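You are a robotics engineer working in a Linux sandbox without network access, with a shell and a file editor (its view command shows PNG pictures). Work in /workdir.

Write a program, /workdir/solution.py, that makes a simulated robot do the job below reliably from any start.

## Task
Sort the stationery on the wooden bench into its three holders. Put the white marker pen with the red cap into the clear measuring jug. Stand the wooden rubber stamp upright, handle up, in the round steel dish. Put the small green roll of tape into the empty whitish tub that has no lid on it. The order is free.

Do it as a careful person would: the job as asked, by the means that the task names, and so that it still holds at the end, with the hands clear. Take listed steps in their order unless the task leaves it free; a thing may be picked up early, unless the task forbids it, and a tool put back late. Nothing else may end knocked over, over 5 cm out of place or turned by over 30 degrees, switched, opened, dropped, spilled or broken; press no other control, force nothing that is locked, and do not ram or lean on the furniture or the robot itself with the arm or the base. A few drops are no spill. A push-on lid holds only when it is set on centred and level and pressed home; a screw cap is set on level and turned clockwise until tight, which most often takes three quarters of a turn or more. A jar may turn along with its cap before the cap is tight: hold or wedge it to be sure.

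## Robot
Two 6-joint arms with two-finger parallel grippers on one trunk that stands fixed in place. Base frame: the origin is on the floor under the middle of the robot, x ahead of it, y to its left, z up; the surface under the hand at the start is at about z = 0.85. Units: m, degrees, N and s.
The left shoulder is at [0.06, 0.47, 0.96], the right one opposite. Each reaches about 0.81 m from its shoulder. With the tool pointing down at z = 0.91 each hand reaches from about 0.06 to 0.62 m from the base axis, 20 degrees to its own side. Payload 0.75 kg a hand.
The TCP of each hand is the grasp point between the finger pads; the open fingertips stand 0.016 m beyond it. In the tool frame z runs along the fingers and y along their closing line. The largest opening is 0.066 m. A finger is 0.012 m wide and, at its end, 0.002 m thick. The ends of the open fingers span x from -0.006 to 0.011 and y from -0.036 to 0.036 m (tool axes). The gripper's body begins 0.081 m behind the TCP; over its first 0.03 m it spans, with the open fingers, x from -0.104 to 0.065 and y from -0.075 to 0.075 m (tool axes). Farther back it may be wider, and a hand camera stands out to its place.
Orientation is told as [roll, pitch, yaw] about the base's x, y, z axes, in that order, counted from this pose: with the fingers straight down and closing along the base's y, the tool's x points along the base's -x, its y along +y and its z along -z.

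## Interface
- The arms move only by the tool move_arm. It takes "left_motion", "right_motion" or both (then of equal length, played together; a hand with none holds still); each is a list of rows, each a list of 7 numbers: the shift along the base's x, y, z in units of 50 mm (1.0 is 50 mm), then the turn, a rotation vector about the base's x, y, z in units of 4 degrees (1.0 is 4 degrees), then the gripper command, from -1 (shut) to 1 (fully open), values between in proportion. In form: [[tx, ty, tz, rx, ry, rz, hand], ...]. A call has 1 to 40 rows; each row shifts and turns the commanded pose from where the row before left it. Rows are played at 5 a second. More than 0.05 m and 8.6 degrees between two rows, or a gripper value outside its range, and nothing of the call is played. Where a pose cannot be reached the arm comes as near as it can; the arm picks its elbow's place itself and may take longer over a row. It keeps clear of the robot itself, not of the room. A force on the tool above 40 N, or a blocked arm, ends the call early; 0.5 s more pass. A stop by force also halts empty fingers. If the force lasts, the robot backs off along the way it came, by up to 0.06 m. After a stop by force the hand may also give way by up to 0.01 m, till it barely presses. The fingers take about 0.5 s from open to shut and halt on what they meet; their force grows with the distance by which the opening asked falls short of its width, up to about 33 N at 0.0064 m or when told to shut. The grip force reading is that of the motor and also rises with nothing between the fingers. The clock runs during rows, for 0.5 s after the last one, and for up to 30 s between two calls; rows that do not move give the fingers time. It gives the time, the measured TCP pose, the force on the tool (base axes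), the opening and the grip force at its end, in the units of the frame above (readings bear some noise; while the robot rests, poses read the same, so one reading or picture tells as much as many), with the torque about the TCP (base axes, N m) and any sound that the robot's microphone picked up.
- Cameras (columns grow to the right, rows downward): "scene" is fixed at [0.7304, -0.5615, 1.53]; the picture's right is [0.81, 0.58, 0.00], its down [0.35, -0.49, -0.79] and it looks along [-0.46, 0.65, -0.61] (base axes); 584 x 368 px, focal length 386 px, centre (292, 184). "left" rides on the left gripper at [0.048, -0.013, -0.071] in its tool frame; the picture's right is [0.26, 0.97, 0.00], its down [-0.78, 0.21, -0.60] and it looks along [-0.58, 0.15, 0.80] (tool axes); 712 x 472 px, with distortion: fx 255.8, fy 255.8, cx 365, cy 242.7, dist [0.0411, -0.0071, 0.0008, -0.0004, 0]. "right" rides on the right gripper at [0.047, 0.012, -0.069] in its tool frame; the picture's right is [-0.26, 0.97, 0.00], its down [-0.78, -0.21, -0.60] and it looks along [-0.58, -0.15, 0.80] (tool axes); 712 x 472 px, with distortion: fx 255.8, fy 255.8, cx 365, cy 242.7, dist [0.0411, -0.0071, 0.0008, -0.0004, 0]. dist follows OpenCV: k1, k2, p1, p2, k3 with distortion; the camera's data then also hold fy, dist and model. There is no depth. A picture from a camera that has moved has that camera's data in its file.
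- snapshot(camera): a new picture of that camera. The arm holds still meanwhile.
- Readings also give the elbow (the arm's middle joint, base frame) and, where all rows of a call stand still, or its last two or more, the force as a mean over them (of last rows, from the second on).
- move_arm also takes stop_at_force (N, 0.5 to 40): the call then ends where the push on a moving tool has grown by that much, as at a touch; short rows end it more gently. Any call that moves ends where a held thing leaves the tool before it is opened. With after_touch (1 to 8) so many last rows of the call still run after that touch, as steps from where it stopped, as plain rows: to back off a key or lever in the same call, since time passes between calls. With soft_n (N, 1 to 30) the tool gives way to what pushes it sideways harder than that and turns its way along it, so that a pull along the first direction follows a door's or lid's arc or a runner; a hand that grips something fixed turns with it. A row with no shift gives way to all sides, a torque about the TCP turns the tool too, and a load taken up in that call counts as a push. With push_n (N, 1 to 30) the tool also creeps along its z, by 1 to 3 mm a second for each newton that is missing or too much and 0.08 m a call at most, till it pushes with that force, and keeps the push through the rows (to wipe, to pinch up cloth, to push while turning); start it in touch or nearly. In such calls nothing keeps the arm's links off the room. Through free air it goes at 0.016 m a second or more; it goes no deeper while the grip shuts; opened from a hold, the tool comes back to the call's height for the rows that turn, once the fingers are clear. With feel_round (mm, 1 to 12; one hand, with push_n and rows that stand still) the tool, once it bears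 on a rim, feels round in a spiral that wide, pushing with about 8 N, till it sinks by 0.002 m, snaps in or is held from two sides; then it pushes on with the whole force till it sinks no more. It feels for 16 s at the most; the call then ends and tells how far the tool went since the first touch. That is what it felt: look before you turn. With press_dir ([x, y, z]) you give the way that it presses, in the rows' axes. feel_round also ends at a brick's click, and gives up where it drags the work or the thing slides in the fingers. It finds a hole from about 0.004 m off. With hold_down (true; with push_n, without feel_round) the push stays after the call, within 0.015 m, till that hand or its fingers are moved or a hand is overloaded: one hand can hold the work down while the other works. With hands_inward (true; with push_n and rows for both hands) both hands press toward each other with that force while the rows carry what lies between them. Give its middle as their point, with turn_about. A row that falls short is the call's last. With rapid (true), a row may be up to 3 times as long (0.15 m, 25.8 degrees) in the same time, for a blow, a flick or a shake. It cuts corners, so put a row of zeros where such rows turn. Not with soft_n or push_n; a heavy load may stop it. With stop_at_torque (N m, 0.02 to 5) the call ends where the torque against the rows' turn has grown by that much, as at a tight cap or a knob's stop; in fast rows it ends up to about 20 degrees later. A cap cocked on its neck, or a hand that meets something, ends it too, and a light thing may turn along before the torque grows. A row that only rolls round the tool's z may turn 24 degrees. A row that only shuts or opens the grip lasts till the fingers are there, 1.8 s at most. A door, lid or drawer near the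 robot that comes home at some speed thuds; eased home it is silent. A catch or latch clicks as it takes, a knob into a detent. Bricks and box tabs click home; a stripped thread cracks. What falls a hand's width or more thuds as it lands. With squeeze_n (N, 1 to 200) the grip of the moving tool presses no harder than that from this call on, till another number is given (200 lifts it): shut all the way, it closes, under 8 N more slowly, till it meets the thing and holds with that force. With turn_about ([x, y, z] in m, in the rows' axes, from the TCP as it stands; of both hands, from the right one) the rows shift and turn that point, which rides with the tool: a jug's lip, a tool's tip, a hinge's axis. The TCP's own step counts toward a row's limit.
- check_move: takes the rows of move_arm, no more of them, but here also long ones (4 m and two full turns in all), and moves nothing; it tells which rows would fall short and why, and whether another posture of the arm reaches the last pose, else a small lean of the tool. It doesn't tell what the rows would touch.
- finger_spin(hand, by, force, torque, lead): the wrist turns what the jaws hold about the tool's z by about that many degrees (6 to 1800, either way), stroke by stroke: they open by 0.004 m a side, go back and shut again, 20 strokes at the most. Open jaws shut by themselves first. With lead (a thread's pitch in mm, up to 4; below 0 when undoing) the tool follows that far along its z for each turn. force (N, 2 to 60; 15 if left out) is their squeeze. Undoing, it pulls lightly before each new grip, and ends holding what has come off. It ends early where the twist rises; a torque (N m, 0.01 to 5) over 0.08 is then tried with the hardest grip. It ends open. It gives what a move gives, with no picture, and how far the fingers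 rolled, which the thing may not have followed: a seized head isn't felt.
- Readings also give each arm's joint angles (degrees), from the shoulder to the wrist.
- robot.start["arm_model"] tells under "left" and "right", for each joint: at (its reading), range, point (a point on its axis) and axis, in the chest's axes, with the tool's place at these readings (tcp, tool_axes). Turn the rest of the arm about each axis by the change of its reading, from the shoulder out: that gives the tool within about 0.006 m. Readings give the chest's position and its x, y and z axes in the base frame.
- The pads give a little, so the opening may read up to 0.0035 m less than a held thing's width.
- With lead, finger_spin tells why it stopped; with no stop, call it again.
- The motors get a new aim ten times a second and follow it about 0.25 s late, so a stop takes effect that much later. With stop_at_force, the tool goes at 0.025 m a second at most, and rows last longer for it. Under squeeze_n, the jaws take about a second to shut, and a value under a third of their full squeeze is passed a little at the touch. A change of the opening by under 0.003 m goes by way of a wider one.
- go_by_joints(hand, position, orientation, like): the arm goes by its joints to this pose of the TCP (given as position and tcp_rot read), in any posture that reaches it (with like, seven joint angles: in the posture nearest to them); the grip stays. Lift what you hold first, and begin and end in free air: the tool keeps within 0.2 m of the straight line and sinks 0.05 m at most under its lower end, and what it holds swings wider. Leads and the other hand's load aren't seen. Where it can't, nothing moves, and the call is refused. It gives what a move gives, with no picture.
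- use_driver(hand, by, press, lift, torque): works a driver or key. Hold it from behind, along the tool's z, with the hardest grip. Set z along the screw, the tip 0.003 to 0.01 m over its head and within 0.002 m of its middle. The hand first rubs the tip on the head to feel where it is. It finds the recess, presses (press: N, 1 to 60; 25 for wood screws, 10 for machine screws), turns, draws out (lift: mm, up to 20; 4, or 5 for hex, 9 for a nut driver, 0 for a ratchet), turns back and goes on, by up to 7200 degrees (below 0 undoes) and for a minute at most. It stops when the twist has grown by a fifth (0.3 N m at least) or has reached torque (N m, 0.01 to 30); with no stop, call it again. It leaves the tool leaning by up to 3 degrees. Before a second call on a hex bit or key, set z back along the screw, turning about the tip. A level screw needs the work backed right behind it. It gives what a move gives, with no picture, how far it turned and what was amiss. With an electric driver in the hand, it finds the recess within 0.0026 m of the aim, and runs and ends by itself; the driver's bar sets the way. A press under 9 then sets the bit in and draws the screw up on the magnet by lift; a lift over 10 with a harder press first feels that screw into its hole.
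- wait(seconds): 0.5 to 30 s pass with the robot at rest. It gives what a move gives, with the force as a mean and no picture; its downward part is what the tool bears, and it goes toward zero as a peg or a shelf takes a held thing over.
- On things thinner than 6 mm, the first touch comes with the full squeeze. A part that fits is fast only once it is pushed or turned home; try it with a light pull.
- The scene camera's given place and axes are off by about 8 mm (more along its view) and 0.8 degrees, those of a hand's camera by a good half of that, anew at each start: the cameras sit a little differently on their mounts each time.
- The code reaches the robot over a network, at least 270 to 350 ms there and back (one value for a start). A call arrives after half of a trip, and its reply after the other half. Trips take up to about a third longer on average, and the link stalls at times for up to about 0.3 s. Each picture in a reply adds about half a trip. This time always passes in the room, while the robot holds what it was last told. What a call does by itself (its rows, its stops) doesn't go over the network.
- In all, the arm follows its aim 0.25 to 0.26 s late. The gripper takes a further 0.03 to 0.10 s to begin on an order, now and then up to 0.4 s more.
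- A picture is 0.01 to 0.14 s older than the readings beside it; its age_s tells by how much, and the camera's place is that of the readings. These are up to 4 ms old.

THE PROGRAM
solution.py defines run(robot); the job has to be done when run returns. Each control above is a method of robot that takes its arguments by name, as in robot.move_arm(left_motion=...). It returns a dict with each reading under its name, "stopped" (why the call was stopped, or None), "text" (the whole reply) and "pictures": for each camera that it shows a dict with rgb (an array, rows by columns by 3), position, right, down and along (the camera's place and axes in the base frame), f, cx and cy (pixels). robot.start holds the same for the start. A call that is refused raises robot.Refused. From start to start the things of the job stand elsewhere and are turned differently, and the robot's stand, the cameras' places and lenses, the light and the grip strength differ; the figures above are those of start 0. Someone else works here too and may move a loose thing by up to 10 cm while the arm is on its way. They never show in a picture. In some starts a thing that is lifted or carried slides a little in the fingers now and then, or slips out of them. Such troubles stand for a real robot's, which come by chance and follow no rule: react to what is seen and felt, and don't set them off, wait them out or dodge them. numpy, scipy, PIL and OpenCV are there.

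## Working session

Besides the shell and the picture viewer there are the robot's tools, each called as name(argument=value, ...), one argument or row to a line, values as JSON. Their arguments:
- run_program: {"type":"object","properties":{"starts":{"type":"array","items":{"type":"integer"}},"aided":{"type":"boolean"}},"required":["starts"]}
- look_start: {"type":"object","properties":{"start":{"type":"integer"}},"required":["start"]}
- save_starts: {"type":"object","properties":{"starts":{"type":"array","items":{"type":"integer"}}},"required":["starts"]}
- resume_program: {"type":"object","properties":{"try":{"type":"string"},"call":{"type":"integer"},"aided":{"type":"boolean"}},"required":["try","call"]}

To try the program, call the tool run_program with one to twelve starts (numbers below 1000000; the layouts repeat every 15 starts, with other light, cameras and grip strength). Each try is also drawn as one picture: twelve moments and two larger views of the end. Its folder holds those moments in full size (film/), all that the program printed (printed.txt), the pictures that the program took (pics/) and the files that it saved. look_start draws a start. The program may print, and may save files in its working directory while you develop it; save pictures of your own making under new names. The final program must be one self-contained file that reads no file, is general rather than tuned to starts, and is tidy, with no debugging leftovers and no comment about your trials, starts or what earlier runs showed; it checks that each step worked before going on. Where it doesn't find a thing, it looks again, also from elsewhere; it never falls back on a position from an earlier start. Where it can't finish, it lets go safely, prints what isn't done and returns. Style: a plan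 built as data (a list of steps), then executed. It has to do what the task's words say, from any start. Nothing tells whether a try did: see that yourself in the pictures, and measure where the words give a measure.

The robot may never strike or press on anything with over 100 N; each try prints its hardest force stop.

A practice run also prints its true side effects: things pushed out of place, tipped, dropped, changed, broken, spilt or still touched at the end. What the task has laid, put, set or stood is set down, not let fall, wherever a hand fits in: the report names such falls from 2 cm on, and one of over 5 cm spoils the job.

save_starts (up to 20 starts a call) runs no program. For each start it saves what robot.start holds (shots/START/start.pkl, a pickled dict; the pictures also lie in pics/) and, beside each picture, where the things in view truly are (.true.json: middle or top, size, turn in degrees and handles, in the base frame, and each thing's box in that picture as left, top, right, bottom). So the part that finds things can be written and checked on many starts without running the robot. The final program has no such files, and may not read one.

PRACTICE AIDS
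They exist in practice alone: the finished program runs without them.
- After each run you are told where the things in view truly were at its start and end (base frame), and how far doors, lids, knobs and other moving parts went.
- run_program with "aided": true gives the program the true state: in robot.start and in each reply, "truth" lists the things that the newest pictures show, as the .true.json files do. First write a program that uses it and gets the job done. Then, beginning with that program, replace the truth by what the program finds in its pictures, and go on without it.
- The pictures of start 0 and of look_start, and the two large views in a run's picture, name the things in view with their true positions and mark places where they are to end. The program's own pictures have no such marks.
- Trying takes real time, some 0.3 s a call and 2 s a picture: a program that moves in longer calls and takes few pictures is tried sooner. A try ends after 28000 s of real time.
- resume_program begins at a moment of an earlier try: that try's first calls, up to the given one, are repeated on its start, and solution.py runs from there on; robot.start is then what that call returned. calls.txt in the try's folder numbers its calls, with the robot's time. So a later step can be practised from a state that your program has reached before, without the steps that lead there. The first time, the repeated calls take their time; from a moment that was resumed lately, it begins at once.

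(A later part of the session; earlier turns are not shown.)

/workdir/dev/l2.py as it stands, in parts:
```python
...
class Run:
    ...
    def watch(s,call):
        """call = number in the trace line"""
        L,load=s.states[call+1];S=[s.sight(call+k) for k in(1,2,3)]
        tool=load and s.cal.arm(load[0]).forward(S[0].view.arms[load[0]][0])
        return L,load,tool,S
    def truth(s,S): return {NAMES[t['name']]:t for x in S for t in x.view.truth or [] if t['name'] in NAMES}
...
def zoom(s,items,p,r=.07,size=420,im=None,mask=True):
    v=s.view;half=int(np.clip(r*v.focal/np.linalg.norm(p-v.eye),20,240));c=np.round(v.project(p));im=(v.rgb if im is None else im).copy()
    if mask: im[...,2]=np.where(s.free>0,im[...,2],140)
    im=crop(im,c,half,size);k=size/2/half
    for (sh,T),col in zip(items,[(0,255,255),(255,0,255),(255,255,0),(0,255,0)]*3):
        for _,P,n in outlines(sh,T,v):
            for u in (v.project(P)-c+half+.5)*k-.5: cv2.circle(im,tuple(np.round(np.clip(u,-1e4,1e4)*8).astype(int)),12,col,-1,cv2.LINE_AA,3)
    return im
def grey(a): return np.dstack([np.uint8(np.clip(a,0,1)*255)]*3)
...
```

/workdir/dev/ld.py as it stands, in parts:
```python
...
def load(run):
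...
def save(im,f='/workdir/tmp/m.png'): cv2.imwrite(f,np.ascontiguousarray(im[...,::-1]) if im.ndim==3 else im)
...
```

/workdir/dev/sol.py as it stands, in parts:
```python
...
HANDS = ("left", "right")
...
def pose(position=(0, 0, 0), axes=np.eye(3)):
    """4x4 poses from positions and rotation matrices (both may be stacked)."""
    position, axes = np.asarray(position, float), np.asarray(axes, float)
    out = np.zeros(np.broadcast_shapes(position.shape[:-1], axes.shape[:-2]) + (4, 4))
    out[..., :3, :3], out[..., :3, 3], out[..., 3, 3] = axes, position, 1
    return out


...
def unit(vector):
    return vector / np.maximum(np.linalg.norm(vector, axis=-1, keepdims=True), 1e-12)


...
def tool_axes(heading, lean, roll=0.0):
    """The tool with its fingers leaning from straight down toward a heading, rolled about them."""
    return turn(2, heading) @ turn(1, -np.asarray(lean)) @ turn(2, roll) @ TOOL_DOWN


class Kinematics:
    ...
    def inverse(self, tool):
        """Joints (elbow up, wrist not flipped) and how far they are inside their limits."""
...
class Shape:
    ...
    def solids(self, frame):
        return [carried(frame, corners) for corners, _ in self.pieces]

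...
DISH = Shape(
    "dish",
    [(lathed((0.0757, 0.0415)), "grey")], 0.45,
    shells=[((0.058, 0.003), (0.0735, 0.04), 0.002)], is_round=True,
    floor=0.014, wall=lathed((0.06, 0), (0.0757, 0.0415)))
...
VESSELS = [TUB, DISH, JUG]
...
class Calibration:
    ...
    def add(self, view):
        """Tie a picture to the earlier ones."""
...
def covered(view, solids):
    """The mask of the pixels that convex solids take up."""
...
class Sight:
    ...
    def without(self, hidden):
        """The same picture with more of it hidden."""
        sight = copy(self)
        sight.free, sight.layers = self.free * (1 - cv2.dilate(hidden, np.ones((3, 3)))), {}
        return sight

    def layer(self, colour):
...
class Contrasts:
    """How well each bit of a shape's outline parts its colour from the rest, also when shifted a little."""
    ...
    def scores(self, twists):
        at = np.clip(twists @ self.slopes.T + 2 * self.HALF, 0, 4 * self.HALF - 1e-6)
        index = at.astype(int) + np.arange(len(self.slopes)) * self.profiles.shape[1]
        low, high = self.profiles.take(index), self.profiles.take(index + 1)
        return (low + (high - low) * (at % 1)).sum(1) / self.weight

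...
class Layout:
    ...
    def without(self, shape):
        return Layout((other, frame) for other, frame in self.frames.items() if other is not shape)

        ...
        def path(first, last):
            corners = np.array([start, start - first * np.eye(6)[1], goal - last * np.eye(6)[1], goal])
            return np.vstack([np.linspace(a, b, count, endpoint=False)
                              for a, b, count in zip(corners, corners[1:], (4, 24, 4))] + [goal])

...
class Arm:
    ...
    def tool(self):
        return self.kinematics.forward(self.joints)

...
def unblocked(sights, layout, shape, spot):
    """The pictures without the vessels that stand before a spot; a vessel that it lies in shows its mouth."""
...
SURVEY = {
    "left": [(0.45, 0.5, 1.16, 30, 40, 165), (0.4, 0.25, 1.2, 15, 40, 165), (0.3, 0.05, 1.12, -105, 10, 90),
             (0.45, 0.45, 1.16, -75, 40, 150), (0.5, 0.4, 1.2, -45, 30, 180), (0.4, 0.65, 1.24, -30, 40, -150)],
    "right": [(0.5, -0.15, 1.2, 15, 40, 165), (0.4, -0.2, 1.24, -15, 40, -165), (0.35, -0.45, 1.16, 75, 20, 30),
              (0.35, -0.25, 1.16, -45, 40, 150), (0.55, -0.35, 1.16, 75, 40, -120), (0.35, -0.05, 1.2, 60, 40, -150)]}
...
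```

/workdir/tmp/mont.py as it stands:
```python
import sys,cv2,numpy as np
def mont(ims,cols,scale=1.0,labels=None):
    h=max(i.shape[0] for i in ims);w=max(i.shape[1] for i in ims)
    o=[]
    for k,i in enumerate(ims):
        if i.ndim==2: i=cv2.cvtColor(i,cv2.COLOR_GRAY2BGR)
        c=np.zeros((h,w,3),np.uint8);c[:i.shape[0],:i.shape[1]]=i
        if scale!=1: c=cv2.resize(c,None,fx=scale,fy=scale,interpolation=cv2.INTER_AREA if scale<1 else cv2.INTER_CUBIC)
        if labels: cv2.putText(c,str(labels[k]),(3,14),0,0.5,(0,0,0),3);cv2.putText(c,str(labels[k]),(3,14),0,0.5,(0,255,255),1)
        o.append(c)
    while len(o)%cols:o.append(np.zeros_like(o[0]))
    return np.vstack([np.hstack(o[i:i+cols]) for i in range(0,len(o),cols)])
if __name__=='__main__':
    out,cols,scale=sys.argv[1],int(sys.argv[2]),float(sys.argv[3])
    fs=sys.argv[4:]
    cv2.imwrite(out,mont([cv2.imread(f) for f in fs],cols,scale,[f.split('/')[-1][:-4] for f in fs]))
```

```bash
cd /workdir && cat dev/x4.py dev/l2.py dev/build.py dev/ed.py; ls runs; cat tmp/a2.py
```

```text
import sys as _sys
_run=run;_T=[None]
_NAMES={'marker pen':MARKER,'sample jug':JUG,'tested stamp':STAMP,'parts dish':DISH,'insulating tape':TAPE,'returns tub':TUB}
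_OUT=[]
def say(*a): _OUT.append(' '.join(map(str,a)))
def _r(v,k=1000): return np.round(np.asarray(v)*k).astype(int).tolist()
def _truth():
    out={}
    for n,k,o in LOG[-3:]:
        for t in o.get('truth') or []:
            if t['name'] in _NAMES: out[_NAMES[t['name']]]=t
    return out
def _err(sh,T):
    t=_truth().get(sh)
    if t is None: return ''
    c=np.array(t.get('centre',t.get('top')));m=sh.centre(T) if sh is not DISH else T[:3,3]+UP*.014
    return f"err {_r(m-c)} tilt {t.get('tilt')}"
def _now():
    return f"[{len(LOG)-1} {next((o['time'] for n,k,o in LOG[::-1] if 'time' in o),0):.0f}s]"
def wrap(owner,name,after=None,before=None):
    f=owner[name] if isinstance(owner,dict) else getattr(owner,name)
    def g(*a,**k):
        if before: before(*a,**k)
        try: r=f(*a,**k)
        except Trouble as e: say(_now(),name,'TROUBLE',e);raise
        if after: after(r,*a,**k)
        return r
    owner.__setitem__(name,g) if isinstance(owner,dict) else setattr(owner,name,g)
G=globals()
def _ph(v,w,c): NOTES.append(('view',len(LOG)-1,v.__dict__,v.arms,LOG[-1][2].get('truth')))
wrap(Worker,'photograph',_ph)
def _cal(r,w): NOTES.append(('cal',w.calibration.values));NOTES.append(('wood',w.wood))
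wrap(Worker,'calibrate',_cal)
wrap(G,'find_on_bench',lambda f,sh,*a:say('  locate',sh.name,f'{f.score:.2f} seen {f.seen:.1f}',_r(f.frame[:3,3]),_err(sh,f.frame)))
wrap(G,'track',lambda f,sh,s,L:say('  track',sh.name,f'{f.score:.2f} seen {f.seen:.1f} shift {1000*distance_between(sh,f.frame,L.frames[sh]):.1f}',_err(sh,f.frame)))
wrap(G,'in_the_fingers',lambda f,sh,held,tool,s:say('  held',sh.name,f'{f.score:.2f} seen {f.seen:.1f} shift {1000*distance_between(sh,f.frame,tool@held):.1f} rot {_r(rotation_between(held,np.linalg.inv(tool)@f.frame),1/DEG)}',_err(sh,f.frame)))
def _w(w,*a,**k):
    say(_now(),'watch',a[0].name if a and a[0] else '');NOTES.append(('state',len(LOG),{s.name:f for s,f in w.layout.frames.items()},w.load and (w.load.arm.hand,w.load.thing.name,w.load.held)))
wrap(Worker,'watch',None,_w)
wrap(Worker,'choose',lambda m,w,j:say(_now(),'choose',j.thing.name,m[0].arm.hand,'hold',HOLDS[j.thing].index(m[0].hold),'straight' if m[1] else 'DETOUR'))
wrap(Worker,'descend',None,lambda w,a,way,n:w.load and say(_now(),'descend lowest',_r(carried(way[0]@w.load.held,w.load.thing.corners)[:,2].min()),'mid',_r(w.load.thing.centre(way[0]@w.load.held))))
wrap(Worker,'look_round',None,lambda w,p:(say(_now(),'look_round',_r(p)),NOTES.append(('round',len(LOG),{s.name:f for s,f in w.layout.frames.items()},p))))
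wrap(Worker,'recover',None,lambda w:say(_now(),'RECOVER'))
wrap(Worker,'sort')
wrap(Worker,'stopover',lambda r,w,l,f,o:w.load and say(_now(),'stopover',_r(r[0][:3,3]),f'{r[1]:.1f} of',len(f)))
wrap(G,'find_in',lambda f,v,sh,*a:say('  find_in',v.name,sh.name,f'{f.score:.2f} seen {f.seen:.1f} tilt {np.degrees(np.arccos(f.frame[2,2])):.0f}',_err(sh,f.frame)))
wrap(G,'bare_spots',lambda r,*a:say('  spots',len(r)))
wrap(Arm,'follow',lambda r,a,tools,*k:say(_now(),'follow',a.hand,'to',_r(tools[-1][:3,3]),'err',_r((a.tool-tools[-1])[:3,3],1e4),_r(rotation_between(tools[-1],a.tool),10/DEG),'F',LOG[-1][2][a.hand+'_contact_force']))
wrap(Arm,'set_opening',lambda r,a,o:say(_now(),'opening',o,a.opening,LOG[-1][2][a.hand+'_grasp_force']))
def run(robot):
    try: _run(Rec(robot))
    finally:
        dump();open('trace.txt','w').write('\n'.join(_OUT)+'\n')
from ld import *
SHAPES=VESSELS+THINGS;BY={s.name:s for s in SHAPES}
class Run:
    def __init__(s,run):
        s.LOG,s.NOTES=pickle.load(open(f'/workdir/runs/{run}/log.pkl','rb'))
        s.cal=Calibration(s.LOG[0][2]);s.cal.values=[n[1] for n in s.NOTES if n[0]=='cal'][-1]
        s.wood=[n[1] for n in s.NOTES if n[0]=='wood'][-1];s.V={}
        for n in s.NOTES:
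            if n[0]=='view':
                v=View.__new__(View);v.__dict__.update(n[2]);v.truth=n[4];s.cal.place(v);s.V[n[1]]=v
        s.states={n[1]:(Layout({BY[k]:f for k,f in n[2].items()}),n[3] and (n[3][0],BY[n[3][1]],n[3][2])) for n in s.NOTES if n[0]=='state'}
    def sight(s,i):
        v=s.V[i];return Sight(v,s.wood[v.camera],[p for h,(q,o) in v.arms.items() for p in robot_parts(s.cal.arm(h),q,o,h==v.camera)])
    def watch(s,call):
        """call = number in the trace line"""
        L,load=s.states[call+1];S=[s.sight(call+k) for k in(1,2,3)]
        tool=load and s.cal.arm(load[0]).forward(S[0].view.arms[load[0]][0])
        return L,load,tool,S
    def truth(s,S): return {NAMES[t['name']]:t for x in S for t in x.view.truth or [] if t['name'] in NAMES}
def crop(im,uv,half,size=420):
    x,y=np.round(uv).astype(int);im=cv2.copyMakeBorder(im,1000,1000,1000,1000,cv2.BORDER_CONSTANT)
    x=np.clip(x,-500,1200);y=np.clip(y,-500,900)
    return cv2.resize(im[1000+y-half:1000+y+half,1000+x-half:1000+x+half],(size,size),interpolation=cv2.INTER_CUBIC)
def zoom(s,items,p,r=.07,size=420,im=None,mask=True):
    v=s.view;half=int(np.clip(r*v.focal/np.linalg.norm(p-v.eye),20,240));c=np.round(v.project(p));im=(v.rgb if im is None else im).copy()
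    if mask: im[...,2]=np.where(s.free>0,im[...,2],140)
    im=crop(im,c,half,size);k=size/2/half
    for (sh,T),col in zip(items,[(0,255,255),(255,0,255),(255,255,0),(0,255,0)]*3):
        for _,P,n in outlines(sh,T,v):
            for u in (v.project(P)-c+half+.5)*k-.5: cv2.circle(im,tuple(np.round(np.clip(u,-1e4,1e4)*8).astype(int)),12,col,-1,cv2.LINE_AA,3)
    return im
def grey(a): return np.dstack([np.uint8(np.clip(a,0,1)*255)]*3)
class Fake:
    def __init__(s,start): s.start=start
def worker(R,L):
    w=Worker(Fake(R.LOG[0][2]));w.calibration.values=R.cal.values;w.wood=R.wood;w.layout=L
    w.spots=bare_spots([R.sight(i) for i in sorted(R.V)[:13]],R.states[min(R.states)][0]);return w
import glob,sys
src=''.join(open(f).read() for f in sorted(glob.glob('/workdir/parts/*.py')))
open('/workdir/dev/sol.py','w').write(src)
if len(sys.argv)>1:
    tail='' if sys.argv[1]=='clean' else open('/workdir/dev/rec.py').read()+open(sys.argv[1]).read()
    open('/workdir/solution.py','w').write(src+tail)
def sub(p,*pairs):
    s=open('/workdir/'+p).read()
    for a,b in pairs:
        assert s.count(a)==1,(p,a,s.count(a));s=s.replace(a,b)
    open('/workdir/'+p,'w').write(s)
002_start0
003_start0
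003_start15
003_start30
004_start3
005_start4
006_start0
006_start1
006_start10
006_start11
006_start12
006_start13
006_start2
006_start5
006_start6
006_start7
006_start8
006_start9
007_start0
008_start1
008_start2
008_start3
008_start4
008_start5
008_start6
009_start10
009_start11
009_start12
009_start13
009_start14
009_start5
009_start6
009_start7
009_start8
009_start9
010_start12
import sys;sys.path.insert(0,'/workdir/dev')
from l2 import *
# timeline of true moves of things that are not held
for run in sys.argv[1:]:
    LOG,NOTES=pickle.load(open(f'/workdir/runs/{run}/log.pkl','rb'));last={};tools={}
    for i,(n,k,o) in enumerate(LOG):
        for h in HANDS:
            if h+'_position' in o: tools[h]=(np.array(o[h+'_position']),o[h+'_gripper_width'])
        if o.get('stopped'): print(run,i,'STOP',o['stopped'])
        for t in o.get('truth') or []:
            if t['name'] not in NAMES: continue
            c=np.array(t.get('centre',t.get('top')));p=last.get(t['name'])
            if p is not None and np.linalg.norm(c-p[0])>.0025 and min(w for _,w in tools.values())>.035 and np.linalg.norm(c[2]-p[0][2])<.003 or p is not None and NAMES[t['name']] in(JUG,TUB,DISH) and np.linalg.norm(c-p[0])>.0025:
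                print(run,'calls',p[1],i,t['name'],p[0],'->',c,'yaw',p[2],t['yaw'],'tool dist',[round(float(np.linalg.norm(x-p[0])),2) for x,_ in tools.values()])
            last[t['name']]=(c,i,t['yaw'])
```

```bash
cd /workdir && cat runs/010_start12/trace.txt | cut -c1-150 | sed -n 1,140p; cat dev/rec.py
```

```text
  locate tub 0.50 seen 8.8 [557, -16, 850] err [2, 4, 0] tilt 0
  locate dish 0.62 seen 9.1 [710, 172, 850] err [0, 3, 0] tilt None
  locate jug 0.29 seen 7.2 [555, 345, 850] err [5, 2, 0] tilt 0
  locate tape 0.64 seen 7.8 [422, -57, 850] err [2, 3, 0] tilt 0
  locate marker 0.62 seen 8.6 [369, 326, 859] err [1, 4, 0] tilt 0
  locate stamp 0.34 seen 7.9 [343, 113, 850] err [2, 2, 1] tilt 0
  spots 43
[31 85s] choose stamp left hold 4 straight
[32 96s] opening 0.064 0.0659 0.1
[33 103s] watch stamp
  track tub 0.46 seen 2.3 shift 2.6 err [4, 5, 0] tilt 0
  track dish 0.34 seen 1.3 shift 1.1 err [1, 3, 0] tilt None
  track jug 0.12 seen 1.7 shift 0.7 err [5, 2, 0] tilt 0
  track tape 0.55 seen 2.0 shift 2.1 err [2, 5, 0] tilt 0
  track marker 0.42 seen 2.6 shift 10.7 err [2, 9, 0] tilt 0
  track stamp 0.41 seen 2.9 shift 2.2 err [3, 4, 1] tilt 0
[37 107s] follow left to [342, 113, 917] err [12, -11, 7] [-1, 0, -2] F [0.7, -3.9, 4.6]
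[37 107s] watch stamp
  track tub 0.44 seen 2.2 shift 1.6 err [3, 4, 0] tilt 0
  track dish 0.34 seen 1.3 shift 1.1 err [1, 3, 0] tilt None
  track jug 0.10 seen 1.5 shift 0.9 err [5, 1, 0] tilt 0
  track tape 0.55 seen 2.0 shift 2.0 err [2, 5, 0] tilt 0
  track marker 0.36 seen 1.9 shift 1.4 err [1, 3, 0] tilt 0
  track stamp 0.49 seen 2.1 shift 0.0 err [3, 4, 1] tilt 0
[41 111s] opening 0 0.0281 32.7
[42 114s] follow left to [343, 113, 967] err [-6, 14, 3] [-3, -2, 4] F [1.0, 2.1, -9.0]
[42 114s] watch 
  held stamp 0.51 seen 1.9 shift 0.0 rot [0, 0, 0] err [3, 4, 2] tilt 1
  track tub 0.43 seen 2.3 shift 1.0 err [2, 4, 0] tilt 0
  track dish 0.43 seen 1.7 shift 0.8 err [1, 3, 0] tilt None
  track jug 0.13 seen 1.2 shift 1.3 err [4, 2, 0] tilt 0
  track tape 0.57 seen 2.0 shift 2.0 err [2, 5, 0] tilt 0
  track marker 0.50 seen 2.3 shift 2.5 err [1, 5, 0] tilt 0
[46 122s] watch dish
  held stamp 0.46 seen 1.3 shift 6.0 rot [5, 1, 2] err [4, 3, 1] tilt 1
  track tub 0.34 seen 2.0 shift 1.2 err [2, 5, 0] tilt 0
  track dish 0.58 seen 1.3 shift 2.1 
  track jug 0.14 seen 0.6 shift 1.2 err [4, 2, 0] tilt 0
  track tape 0.56 seen 2.0 shift 1.6 err [2, 5, 0] tilt 0
  track marker 0.53 seen 1.0 shift 8.6 err [1, 12, 0] tilt 0
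[49 122s] descend lowest 864 mid [714, 174, 902]
[50 127s] follow left to [711, 171, 931] err [31, 12, 16] [2, -7, 1] F [13.4, -6.0, 9.3]
[50 127s] watch dish
  held stamp 0.43 seen 1.3 shift 0.0 rot [0, 0, 0] err [5, 2, 0] tilt 2
  track tub 0.34 seen 2.0 shift 1.4 err [3, 5, 0] tilt 0
  track dish 0.53 seen 1.3 shift 0.7 err [2, 3, 0] tilt None
  track jug 0.13 seen 0.7 shift 1.2 err [4, 2, 0] tilt 0
  track tape 0.56 seen 2.0 shift 1.7 err [3, 5, 0] tilt 0
  track marker 0.53 seen 1.0 shift 8.6 err [1, 12, 0] tilt 0
[54 131s] opening 0.052 0.0517 0.0
[55 134s] follow left to [711, 171, 983] err [-33, -5, -62] [2, 6, -4] F [-26.4, 13.4, -6.5]
[56 136s] opening 0.066 0.0655 0.0
[56 136s] look_round [712, 172, 850]
  track dish 0.49 seen 3.9 shift 1.1 err [3, 3, 0] tilt None
  find_in dish stamp 0.34 seen 4.0 tilt 2 err [1, 3, 3] tilt 0
[63 145s] choose tape right hold 5 straight
[65 159s] opening 0.036 0.0359 0.1
[66 166s] watch tape
  track tub 0.48 seen 2.2 shift 0.8 err [1, 3, 0] tilt 0
  track dish 0.46 seen 2.6 shift 3.4 err [-1, 3, 0] tilt None
  track jug 0.26 seen 1.7 shift 89.7 err [5, 2, 0] tilt 0
  track tape 0.76 seen 2.9 shift 1.3 err [1, 2, 0] tilt 0
  track marker 0.52 seen 2.0 shift 2.0 err [1, 3, 0] tilt 0
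[69 166s] look_round [517, 264, 850]
  track jug 0.43 seen 3.2 shift 1.6 err [6, 0, 0] tilt 0
[77 189s] choose tape right hold 5 straight
[79 201s] opening 0.036 0.0359 0.1
[80 208s] watch tape
  track tub 0.48 seen 2.2 shift 0.8 err [1, 3, 0] tilt 0
  track dish 0.47 seen 2.7 shift 3.3 err [-1, 3, 0] tilt None
  track jug 0.25 seen 1.7 shift 1.5 err [5, 1, 0] tilt 0
  track tape 0.75 seen 2.9 shift 0.0 err [1, 2, 0] tilt 0
  track marker 0.52 seen 2.0 shift 2.0 err [1, 3, 0] tilt 0
[84 213s] follow right to [402, -42, 872] err [40, 21, 48] [5, -4, -3] F [-12.1, -12.4, 0.9]
[84 213s] watch tape
  track tub 0.46 seen 2.0 shift 0.6 err [1, 3, 0] tilt 0
  track dish 0.45 seen 2.7 shift 3.6 err [-1, 3, 0] tilt None
  track jug 0.26 seen 1.7 shift 1.4 err [5, 1, 0] tilt 0
  track tape 0.79 seen 1.6 shift 0.3 err [1, 2, 0] tilt 0
  track marker 0.52 seen 2.0 shift 2.1 err [1, 3, 0] tilt 0
[88 216s] opening 0 0.0137 32.9
[89 219s] follow right to [407, -40, 927] err [18, 23, 57] [7, -5, 0] F [1.1, 3.1, -7.4]
[89 219s] watch 
  held tape 0.84 seen 1.6 shift 0.0 rot [0, 0, 0] err [-1, 0, -1] tilt 3
  track tub 0.48 seen 1.8 shift 0.7 err [2, 3, 0] tilt 0
  track dish 0.42 seen 2.5 shift 3.3 err [-1, 3, 0] tilt None
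  track jug 0.27 seen 1.7 shift 1.3 err [5, 1, 0] tilt 0
  track marker 0.47 seen 2.3 shift 2.2 err [1, 2, 0] tilt 0
[93 227s] watch tub
  held tape 0.75 seen 1.4 shift 0.0 rot [0, 0, 0] err [-2, 5, 0] tilt 60
  track tub 0.67 seen 2.1 shift 0.4 err [1, 4, 0] tilt 0
  track dish 0.49 seen 2.7 shift 3.1 err [0, 3, 0] tilt None
  track jug 0.27 seen 1.7 shift 1.3 err [5, 1, 0] tilt 0
  track marker 0.52 seen 2.0 shift 2.1 err [1, 3, 0] tilt 0
[96 227s] descend lowest 881 mid [560, -7, 907]
[97 234s] follow right to [573, -4, 934] err [-23, 37, -27] [3, 4, 2] F [-22.0, -21.2, -2.7]
[97 234s] watch tub
  held tape 0.50 seen 0.8 shift 0.0 rot [0, 0, 0] err [-2, 4, -1] tilt 37
  track tub 0.71 seen 1.6 shift 0.5 err [1, 3, 0] tilt 0
  track dish 0.50 seen 2.4 shift 3.5 err [-1, 3, 0] tilt None
  track jug 0.27 seen 1.7 shift 1.5 err [5, 1, 0] tilt 0
  track marker 0.52 seen 2.0 shift 1.9 err [1, 3, 0] tilt 0
[101 237s] opening 0.023 0.0234 0.0
[102 242s] follow right to [564, -13, 1030] err [13, 5, 52] [3, -2, 1] F [17.6, 16.7, 1.7]
[103 243s] opening 0.066 0.0657 0.0
[103 243s] look_round [556, -17, 850]
  track tub 0.58 seen 4.0 shift 1.7 err [1, 4, 0] tilt 0
  find_in tub tape 0.54 seen 1.1 tilt 96 err [-1, -2, 12] tilt 0
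[110 256s] choose marker left hold 10 straight
[112 268s] opening 0.05 0.0496 0.2
[113 274s] watch marker
  track tub 0.36 seen 2.0 shift 1.7 err [2, 5, 0] tilt 0
  track dish 0.17 seen 2.2 shift 2.5 err [0, 3, 0] tilt None
  track jug 0.20 seen 1.8 shift 1.5 err [5, 1, 0] tilt 0
  track marker 0.44 seen 3.0 shift 0.6 err [1, 4, 0] tilt 0
[116 274s] look_round [713, 172, 850]
  track dish 0.45 seen 4.0 shift 0.0 err [3, 3, 0] tilt None
[123 286s] choose marker left hold 10 straight
[124 291s] opening 0.05 0.0496 0.1
[125 294s] watch marker
  track tub 0.37 seen 2.0 shift 1.6 err [2, 5, 0] tilt 0
  track dish 0.17 seen 2.2 shift 2.4 err [0, 3, 0] tilt None
  track jug 0.20 seen 1.8 shift 1.5 err [5, 2, 0] tilt 0
  track marker 0.46 seen 3.0 shift 0.5 err [1, 4, 0] tilt 0
[128 294s] look_round [713, 172, 850]
  track dish 0.45 seen 4.0 shift 0.0 err [3, 3, 0] tilt None
[135 306s] sort TROUBLE the dish is gone from its place
[135 306s] RECOVER
[136 310s] opening 0.066 0.0655 0.0
[137 312s] opening 0.066 0.0657 0.0
  locate tub 0.50 seen 8.8 [556, -15, 850] err [1, 4, 0] tilt 0
  locate dish 0.57 seen 9.1 [710, 173, 850] err [0, 4, 0] tilt None
  locate jug 0.26 seen 7.1 [518, 264, 850] err [5, 1, 0] tilt 0
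  locate marker 0.59 seen 8.6 [369, 326, 859] err [1, 4, 0] tilt 0
[167 394s] choose marker left hold 10 straight
[168 401s] opening 0.05 0.0496 0.1
[169 407s] watch marker
  track tub 0.36 seen 2.0 shift 1.5 err [2, 5, 0] tilt 0
  track dish 0.18 seen 2.3 shift 1.0 err [1, 3, 0] tilt None
  track jug 0.20 seen 1.8 shift 0.4 err [5, 1, 0] tilt 0


import pickle as _pk, time as _tm
LOG=[];NOTES=[]
class Rec:
    def __init__(s,r): s._r=r;s.start=r.start;s.Refused=r.Refused;LOG.append(('start',{},r.start))
    def __getattr__(s,n):
        def f(**k):
            o=getattr(s._r,n)(**k);LOG.append((n,k,{a:b for a,b in o.items() if a!='text' or o.get('stopped')}));return o
        return f
def dump(): _pk.dump((LOG,NOTES),open('log.pkl','wb'))
```

```bash
cd /workdir && grep -h "track dish" runs/009_*/trace.txt | awk '{print $3, $5}' | sort -n | awk '{printf "%s/%s ", $1, $2} END{print ""}'; echo; grep -h "track tub" runs/009_*/trace.txt | awk '{print $3, $5}' | sort -n | head -40| awk '{printf "%s/%s ", $1, $2} END{print ""}'; echo;  grep -h "track jug" runs/009_*/trace.txt | awk '{print $3, $5}' | sort -n | head -40| awk '{printf "%s/%s ", $1, $2} END{print ""}'
```

```text
0.25/2.3 0.26/2.3 0.27/2.3 0.28/1.9 0.28/2.3 0.31/1.3 0.31/1.9 0.33/1.3 0.33/1.3 0.34/1.3 0.39/2.0 0.39/2.5 0.41/2.0 0.41/2.0 0.41/2.0 0.41/2.0 0.41/2.5 0.42/1.8 0.42/2.0 0.42/2.0 0.42/2.0 0.42/2.0 0.42/2.0 0.42/2.0 0.42/2.1 0.45/2.2 0.45/2.9 0.47/1.7 0.48/2.8 0.48/3.0 0.48/3.9 0.49/3.0 0.49/3.9 0.50/2.3 0.50/2.4 0.50/2.7 0.51/1.3 0.51/2.2 0.52/1.8 0.52/2.0 0.52/2.0 0.53/1.9 0.53/2.0 0.53/2.5 0.53/3.0 0.54/2.0 0.54/2.0 0.54/2.2 0.54/4.0 0.55/1.3 0.55/4.0 0.56/1.0 0.56/1.0 0.56/2.0 0.56/2.2 0.56/3.7 0.57/1.0 0.57/1.0 0.57/1.0 0.57/1.0 0.57/1.0 0.57/1.0 0.57/1.7 0.57/1.8 0.57/2.2 0.57/2.5 0.58/1.5 0.58/1.7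 0.58/1.7 0.58/1.7 0.58/1.9 0.58/2.0 0.58/2.0 0.58/2.4 0.58/2.5 0.58/3.6 0.59/1.8 0.59/1.8 0.59/2.0 0.59/2.0 0.59/2.0 0.59/2.1 0.59/2.1 0.59/2.7 0.59/2.8 0.59/3.6 0.59/3.9 0.60/1.7 0.60/1.7 0.60/1.8 0.60/1.8 0.60/1.9 0.60/2.0 0.60/2.0 0.60/2.0 0.60/2.2 0.60/2.4 0.60/2.6 0.60/3.8 0.60/4.0 0.61/1.8 0.61/1.8 0.61/1.8 0.61/2.0 0.61/2.0 0.61/2.0 0.61/2.0 0.61/2.0 0.61/2.0 0.61/2.0 0.61/2.0 0.61/2.0 0.61/2.1 0.61/2.1 0.61/2.1 0.61/2.2 0.61/2.8 0.61/3.0 0.61/3.8 0.62/1.9 0.62/2.3 0.62/2.3 0.62/3.9 0.62/3.9 0.62/4.0 0.62/4.0 0.63/1.6 0.63/2.0 0.63/2.7 0.63/3.8 0.64/1.6 0.64/1.9 0.64/1.9 0.64/2.0 0.64/2.0 0.64/2.0 0.64/2.4 0.64/2.5 0.64/2.5 0.65/1.9 0.65/1.9 0.65/1.9 0.65/1.9 0.65/2.0 0.65/2.2 0.65/2.5 0.65/2.8 0.66/1.6 0.66/1.8 0.66/2.2 0.66/2.3 0.66/2.5 0.66/2.8 0.67/2.2 0.68/2.4 0.68/2.6 0.68/2.8 0.68/2.9 0.69/2.6 0.69/2.6 0.70/1.2 0.70/1.3 0.70/1.9 0.70/1.9 0.70/2.0 0.70/2.1 0.71/1.8 0.71/1.9 0.71/2.5 0.71/2.6 0.72/1.1 0.72/2.0 0.75/1.8 

0.20/1.1 0.24/2.8 0.25/2.8 0.26/1.0 0.27/1.0 0.29/2.6 0.31/1.7 0.31/1.7 0.31/1.8 0.31/1.8 0.31/1.9 0.31/1.9 0.31/2.6 0.32/1.7 0.32/1.7 0.32/1.7 0.32/1.9 0.33/1.0 0.33/1.8 0.34/1.8 0.34/2.0 0.34/2.0 0.34/2.0 0.35/1.7 0.35/1.8 0.35/2.0 0.35/2.0 0.35/2.0 0.35/2.0 0.36/1.0 0.36/2.0 0.36/2.1 0.37/2.0 0.37/2.0 0.37/2.1 0.37/2.1 0.38/2.1 0.39/1.2 0.39/1.6 0.39/1.8 

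0.08/0.3 0.10/1.5 0.12/1.7 0.13/0.7 0.13/0.7 0.13/1.2 0.14/1.2 0.14/1.3 0.14/1.4 0.14/1.9 0.16/0.6 0.16/1.3 0.16/1.3 0.16/1.3 0.16/1.4 0.16/2.0 0.16/2.0 0.17/1.4 0.17/1.5 0.17/1.5 0.17/1.6 0.17/1.9 0.18/1.2 0.18/1.2 0.18/1.2 0.18/1.2 0.18/1.3 0.18/1.4 0.18/1.5 0.18/1.8 0.18/1.8 0.18/1.8 0.18/1.8 0.18/2.0 0.18/2.1 0.19/1.2 0.19/1.2 0.19/1.2 0.19/1.2 0.19/1.2 
```

```bash
cd /workdir && export OMP_NUM_THREADS=1 OPENBLAS_NUM_THREADS=1 && cat dev/ld.py | head -30 && cat > tmp/b1.py <<'E'
import sys;sys.path.insert(0,'/workdir/dev')
from l2 import *
R=Run('010_start12');L,load,tool,S=R.watch(113)
T=L.frames[DISH];ims=[]
for s in S:
    c=Contrasts(DISH,T,[s],.004);print(s.view.camera,c.seen,c.scores(np.zeros((1,6))))
    ims.append(zoom(s,[(DISH,T)],T[:3,3],.13))
for s in S:
    ims.append(zoom(s,[],T[:3,3],.13,im=grey(s.layer('grey')[...,0]),mask=False))
save(mont(ims,3),'b1')
E
python3 tmp/b1.py
```

```text
import sys,pickle;sys.path.insert(0,'/workdir/dev');sys.path.insert(0,'/workdir/tmp')
from sol import *
from mont import mont
np.set_printoptions(suppress=True,precision=3,linewidth=200)
import os
def load(run):
    LOG,NOTES=pickle.load(open(run+'/log.pkl','rb'))
    st=LOG[0][2];cal=Calibration(st)
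    V=[]
    for n in NOTES:
        if n[0]=='view':
            v=View.__new__(View);v.__dict__.update({k:n[2][k] for k in('camera','rgb','size','focal','centre','lens','given','frame')})
            v.tag=n[1];v.arms=n[3];v.truth=n[4];V.append(v)
    vals=[n[1] for n in NOTES if n[0]=='cal' and len(n[1])==42]
    if vals: cal.values=vals[-1]
    elif os.path.exists(run+'/cal42.npy'): cal.values=np.load(run+'/cal42.npy')
    else:
        for v in V[:13]: cal.add(v)
        print('recal',run,cal.solve());np.save(run+'/cal42.npy',cal.values)
    for v in V: cal.place(v)
    return LOG,NOTES,cal,V
def save(im,f='/workdir/tmp/m.png'): cv2.imwrite(f,np.ascontiguousarray(im[...,::-1]) if im.ndim==3 else im)
def draw(im,uv,col=(0,255,255),closed=False,s=1,o=(0,0)):
    cv2.polylines(im,[np.round(((uv-o+.5)*s-.5)*8).astype(np.int32)],closed,col,1,cv2.LINE_AA,3)
NAMES={'marker pen':MARKER,'sample jug':JUG,'tested stamp':STAMP,'parts dish':DISH,'insulating tape':TAPE,'returns tub':TUB}
def truths(tr):
    out={}
    for t in tr or []:
        sh=NAMES.get(t['name'])
        if sh is None: continue
scene 1.0 [0.318]
left 1.0 [0.004]
right 0.17204666 [0.12]Traceback (most recent call last):
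  File "/workdir/tmp/b1.py", line 10, in <module>
    save(mont(ims,3),'b1')
    ~~~~^^^^^^^^^^^^^^^^^^
  File "/workdir/dev/ld.py", line 22, in save
    def save(im,f='/workdir/tmp/m.png'): cv2.imwrite(f,np.ascontiguousarray(im[...,::-1]) if im.ndim==3 else im)
                                         ~~~~~~~~~~~^^^^^^^^^^^^^^^^^^^^^^^^^^^^^^^^^^^^^^^^^^^^^^^^^^^^^^^^^^^^
cv2.error: OpenCV(4.12.0) /io/opencv/modules/imgcodecs/src/loadsave.cpp:1051: error: (-2:Unspecified error) could not find a writer for the specified extension in function 'imwrite_'
```

```bash
cd /workdir && export OMP_NUM_THREADS=1 OPENBLAS_NUM_THREADS=1 && sed -i "s/,'b1')/)/" tmp/b1.py && python3 tmp/b1.py
```

```text
scene 1.0 [0.318]
left 1.0 [0.004]
right 0.17204666 [0.12]
```

View /workdir/tmp/m.png

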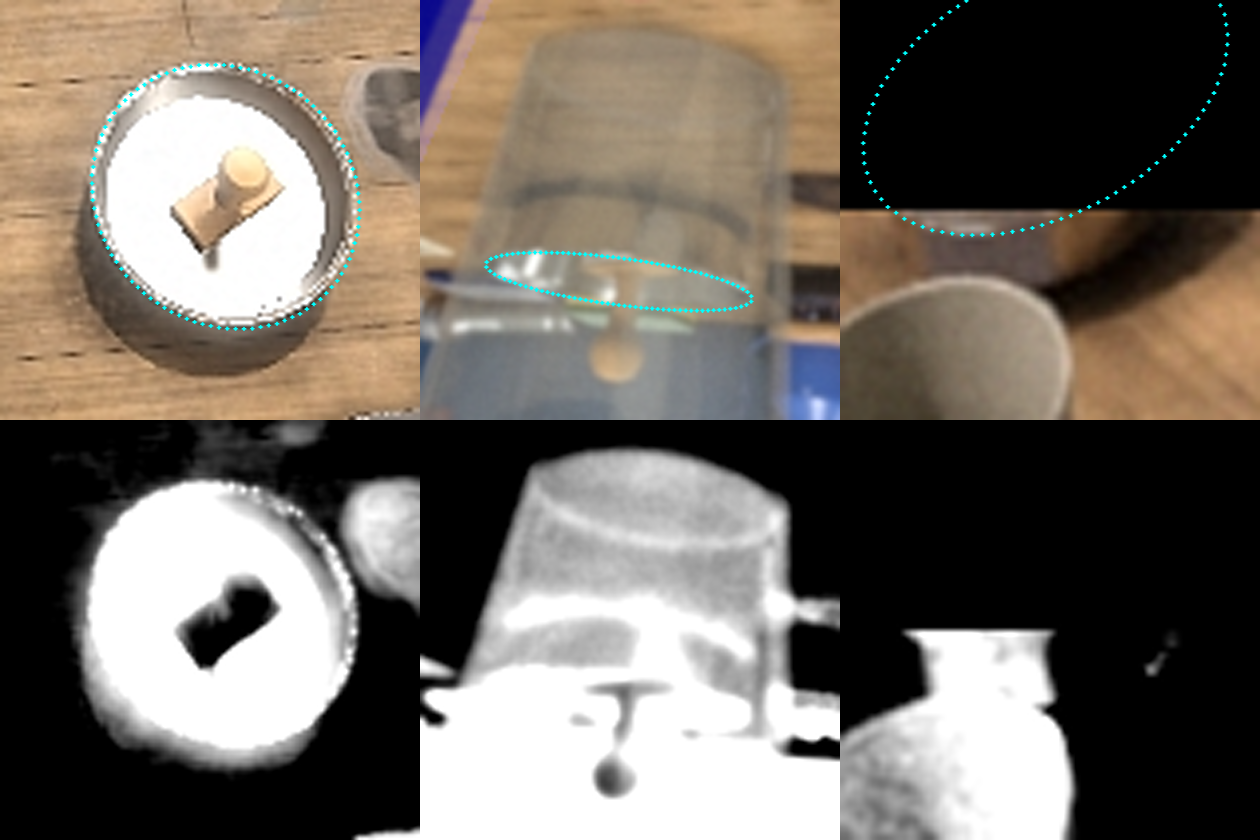

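```bash
cd /workdir; cat runs/010_start12/printed.txt | head -40
```

```text
the dish is gone from its place
the dish is gone from its place
the dish is gone from its place
the dish is gone from its place
the dish is gone from its place
the dish is gone from its place
```

```bash
cd /workdir && python3 - <<'E'
import json,glob,numpy as np
for s in range(15):
    f=glob.glob(f'shots/{s}/pics/*scene*.true.json')[0]
    t=json.load(open(f))
    t=t if isinstance(t,list) else t.get('things',t)
    if s in(0,12): print([(x['name'],x.get('centre',x.get('top')),x.get('size')) for x in t])
    d={x['name']:np.array(x.get('centre',x.get('top'))) for x in t if x.get('centre',x.get('top'))}
    def dist(p): return round(min(np.hypot(p[0]-.06,p[1]-y) for y in(.47,-.47)),2)
    print(s,{k:(d[k][:2].round(2).tolist(),float(dist(d[k]))) for k in('returns tub','parts dish','sample jug') if k in d})
E
```

```text
[('marker pen', [0.318, 0.266, 0.859], [0.135, 0.02, 0.018]), ('sample jug', [0.512, 0.149, 0.922], [0.173, 0.12, 0.145]), ('tested stamp', [0.247, -0.022, 0.889], [0.062, 0.03, 0.078]), ('parts dish', [0.615, -0.027, 0.864], [0.094, 0.094]), ('insulating tape', [0.259, -0.114, 0.859], [0.062, 0.062, 0.019]), ('returns tub', [0.459, -0.22, 0.9], [0.106, 0.103, 0.1]), ('parts scale tare button', [0.564, 0.455, 0.869], None)]
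0 {'returns tub': ([0.46, -0.22], 0.47), 'parts dish': ([0.62, -0.03], 0.71), 'sample jug': ([0.51, 0.15], 0.55)}
1 {'returns tub': ([0.49, -0.23], 0.49), 'parts dish': ([0.65, 0.04], 0.73), 'sample jug': ([0.66, 0.24], 0.64)}
2 {'returns tub': ([0.52, -0.14], 0.56), 'parts dish': ([0.57, 0.02], 0.68), 'sample jug': ([0.52, 0.19], 0.53)}
3 {'returns tub': ([0.44, -0.16], 0.49), 'parts dish': ([0.62, -0.05], 0.7), 'sample jug': ([0.54, 0.16], 0.57)}
4 {'returns tub': ([0.38, -0.21], 0.41), 'parts dish': ([0.57, -0.01], 0.69), 'sample jug': ([0.58, 0.22], 0.58)}
5 {'returns tub': ([0.43, -0.04], 0.57), 'parts dish': ([0.64, -0.07], 0.7), 'sample jug': ([0.54, 0.12], 0.59)}
6 {'returns tub': ([0.5, 0.07], 0.6), 'parts dish': ([0.66, 0.36], 0.61), 'sample jug': ([0.6, 0.53], 0.54)}
7 {'returns tub': ([0.48, -0.15], 0.52), 'parts dish': ([0.64, 0.08], 0.7), 'sample jug': ([0.5, 0.28], 0.48)}
8 {'returns tub': ([0.44, -0.33], 0.41), 'parts dish': ([0.51, -0.03], 0.63), 'sample jug': ([0.39, 0.17], 0.44)}
9 {'returns tub': ([0.39, -0.33], 0.36), 'parts dish': ([0.54, -0.04], 0.65), 'sample jug': ([0.43, 0.28], 0.42)}
10 {'returns tub': ([0.43, -0.28], 0.42), 'parts dish': ([0.58, -0.06], 0.66), 'sample jug': ([0.57, 0.16], 0.6)}
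11 {'returns tub': ([0.48, -0.21], 0.49), 'parts dish': ([0.5, -0.06], 0.6), 'sample jug': ([0.6, 0.11], 0.65)}
[('marker pen', [0.369, 0.322, 0.859], [0.135, 0.02, 0.018]), ('sample jug', [0.569, 0.338, 0.922], [0.173, 0.12, 0.145]), ('tested stamp', [0.341, 0.111, 0.889], [0.062, 0.03, 0.078]), ('parts dish', [0.71, 0.169, 0.864], [0.094, 0.094]), ('insulating tape', [0.42, -0.06, 0.859], [0.062, 0.062, 0.019]), ('returns tub', [0.555, -0.02, 0.9], [0.106, 0.103, 0.1])]
12 {'returns tub': ([0.56, -0.02], 0.67), 'parts dish': ([0.71, 0.17], 0.72), 'sample jug': ([0.57, 0.34], 0.53)}
13 {'returns tub': ([0.49, -0.27], 0.48), 'parts dish': ([0.59, -0.07], 0.67), 'sample jug': ([0.54, 0.16], 0.57)}
14 {'returns tub': ([0.42, -0.18], 0.46), 'parts dish': ([0.52, 0.01], 0.65), 'sample jug': ([0.57, 0.21], 0.58)}
```

```bash
cd /workdir && export OMP_NUM_THREADS=1 OPENBLAS_NUM_THREADS=1 && cat > tmp/b2.py <<'E'
import sys;sys.path.insert(0,'/workdir/dev')
from l2 import *
rows=[]
for run in sys.argv[2:]:
    R=Run(run)
    for c in sorted(R.states):
        if c>130 and run.startswith('010'): break
        try: L,load,tool,S=R.watch(c-1)
        except KeyError: continue
        if load: S=[s.without(covered(s.view,load[1].solids(tool@load[2]))) for s in S]
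        tr=R.truth(S)
        for sh in VESSELS:
            T=L.frames[sh];U=unblocked(S,L,sh,T[:3,3])
            for s in U:
                k=Contrasts(sh,T,[s],.004)
                if k.seen>.4:
                    d=s.view.eye-T[:3,3]
                    rows.append((VESSELS.index(sh),s.view.camera=='scene',np.degrees(np.arcsin(unit(d)[2])),np.linalg.norm(d),k.seen,k.scores(np.zeros((1,6)))[0]))
np.save(sys.argv[1],np.array(rows))
E
(python3 tmp/b2.py tmp/b2a.npy 009_start5 009_start6 009_start7 009_start8 009_start9 010_start12 &  python3 tmp/b2.py tmp/b2b.npy 009_start10 009_start11 009_start13 009_start14; wait); python3 - <<'E'
import numpy as np
r=np.vstack([np.load('/workdir/tmp/b2a.npy'),np.load('/workdir/tmp/b2b.npy')])
for k,n in enumerate(['tub','dish','jug']):
    a=r[r[:,0]==k];s=a[a[:,1]==1];print(n,'scene',len(s),np.quantile(s[:,5],[0,.05,.25,.5,.9]).round(2))
    a=a[a[:,1]==0]
    for lo,hi in[(0,10),(10,15),(15,20),(20,25),(25,30),(30,40),(40,60),(60,90)]:
        s=a[(a[:,2]>=lo)&(a[:,2]<hi)]
        if len(s): print('  ',lo,hi,len(s),np.quantile(s[:,5],[0,.05,.25,.5,.9]).round(2))
E
```

```text
tub scene 151 [0.19 0.22 0.34 0.45 0.56]
   0 10 4 [0.09 0.09 0.1  0.11 0.13]
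   25 30 24 [0.26 0.28 0.34 0.39 0.5 ]
   30 40 49 [0.22 0.3  0.33 0.46 0.51]
   40 60 43 [0.28 0.28 0.3  0.36 0.49]
   60 90 27 [0.5  0.52 0.53 0.54 0.83]
dish scene 155 [0.25 0.26 0.53 0.6  0.66]
   0 10 2 [0.18 0.18 0.2  0.21 0.24]
   10 15 8 [-0.    0.    0.11  0.26  0.39]
   15 20 6 [0.23 0.27 0.39 0.52 0.63]
   20 25 7 [0.34 0.37 0.51 0.58 0.73]
   25 30 4 [0.63 0.63 0.66 0.68 0.8 ]
   30 40 80 [0.35 0.38 0.49 0.53 0.65]
   40 60 73 [0.4  0.41 0.51 0.55 0.66]
   60 90 3 [0.62 0.63 0.67 0.72 0.74]
jug scene 149 [-0.01  0.07  0.14  0.18  0.34]
   10 15 1 [0.18 0.18 0.18 0.18 0.18]
   15 20 4 [0.05 0.06 0.09 0.12 0.15]
   20 25 5 [0.13 0.14 0.16 0.18 0.3 ]
   25 30 17 [0.13 0.16 0.19 0.2  0.27]
   30 40 11 [0.13 0.13 0.17 0.21 0.27]
   40 60 84 [0.21 0.21 0.26 0.31 0.38]
   60 90 2 [0.   0.02 0.1  0.19 0.35]
```

```bash
cd /workdir && grep -h "spots" runs/00[89]_*/trace.txt | tr '\n' ' '; echo; cp -r parts tmp/parts_ctx3 && export OMP_NUM_THREADS=1 OPENBLAS_NUM_THREADS=1 && cat > tmp/b3.py <<'E'
import sys;sys.path.insert(0,'/workdir/dev')
from l2 import *
R=Run('010_start12');cal=R.cal
for d in [(0,0,0,0,0,0),(-.04,.04,.02,-10,0,0),(-.03,-.04,.03,10,-5,0),(-.04,.05,0,0,5,0),(-.03,-.05,0,0,5,0),(-.04,.04,0,0,0,0),(-.04,-.04,0,0,0,0),(0,0,.04,0,0,0),(-.03,.04,.02,0,0,0),(-.03,-.04,.02,0,0,0)]:
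    out=[]
    for h in HANDS:
        k=cal.nominal[h]
        for p in SURVEY[h]:
            p=np.add(p,d);j,room=k.inverse(pose(p[:3],tool_axes(*np.radians(p[3:]))));out.append(room)
    print(d,np.round(out,2))
E
python3 tmp/b3.py
```

```text
  spots 50   spots 24   spots 43   spots 47   spots 32   spots 44   spots 62   spots 56   spots 47   spots 57 
(0, 0, 0, 0, 0, 0) [0.26 0.57 0.29 0.38 0.51 0.33 0.38 0.36 0.31 0.26 0.43 0.46]
(-0.04, 0.04, 0.02, -10, 0, 0) [-0.16  0.41  0.31  0.13  0.34  0.03 -0.1  -0.19  0.34 -0.02  0.64  0.11]
(-0.03, -0.04, 0.03, 10, -5, 0) [ 0.5   0.21 -0.52  0.46  0.19  0.15  0.27  0.32  0.11  0.29  0.02  0.64]
(-0.04, 0.05, 0, 0, 5, 0) [0.13 0.63 0.51 0.28 0.57 0.25 0.55 0.3  0.38 0.13 0.63 0.3 ]
(-0.03, -0.05, 0, 0, 5, 0) [0.53 0.52 0.15 0.49 0.46 0.42 0.56 0.48 0.23 0.28 0.46 0.49]
(-0.04, 0.04, 0, 0, 0, 0) [0.11 0.57 0.42 0.3  0.5  0.22 0.37 0.26 0.35 0.15 0.56 0.32]
(-0.04, -0.04, 0, 0, 0, 0) [0.43 0.47 0.12 0.46 0.44 0.34 0.55 0.39 0.24 0.26 0.45 0.43]
(0, 0, 0.04, 0, 0, 0) [ 0.2   0.45 -0.14  0.27  0.3   0.18 -0.16 -0.04  0.18  0.15 -0.05  0.43]
(-0.03, 0.04, 0.02, 0, 0, 0) [0.09 0.53 0.33 0.25 0.42 0.17 0.01 0.04 0.29 0.11 0.48 0.34]
(-0.03, -0.04, 0.02, 0, 0, 0) [ 0.38  0.42 -0.19  0.4   0.41  0.3   0.5   0.34  0.19  0.22  0.37  0.45]
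```

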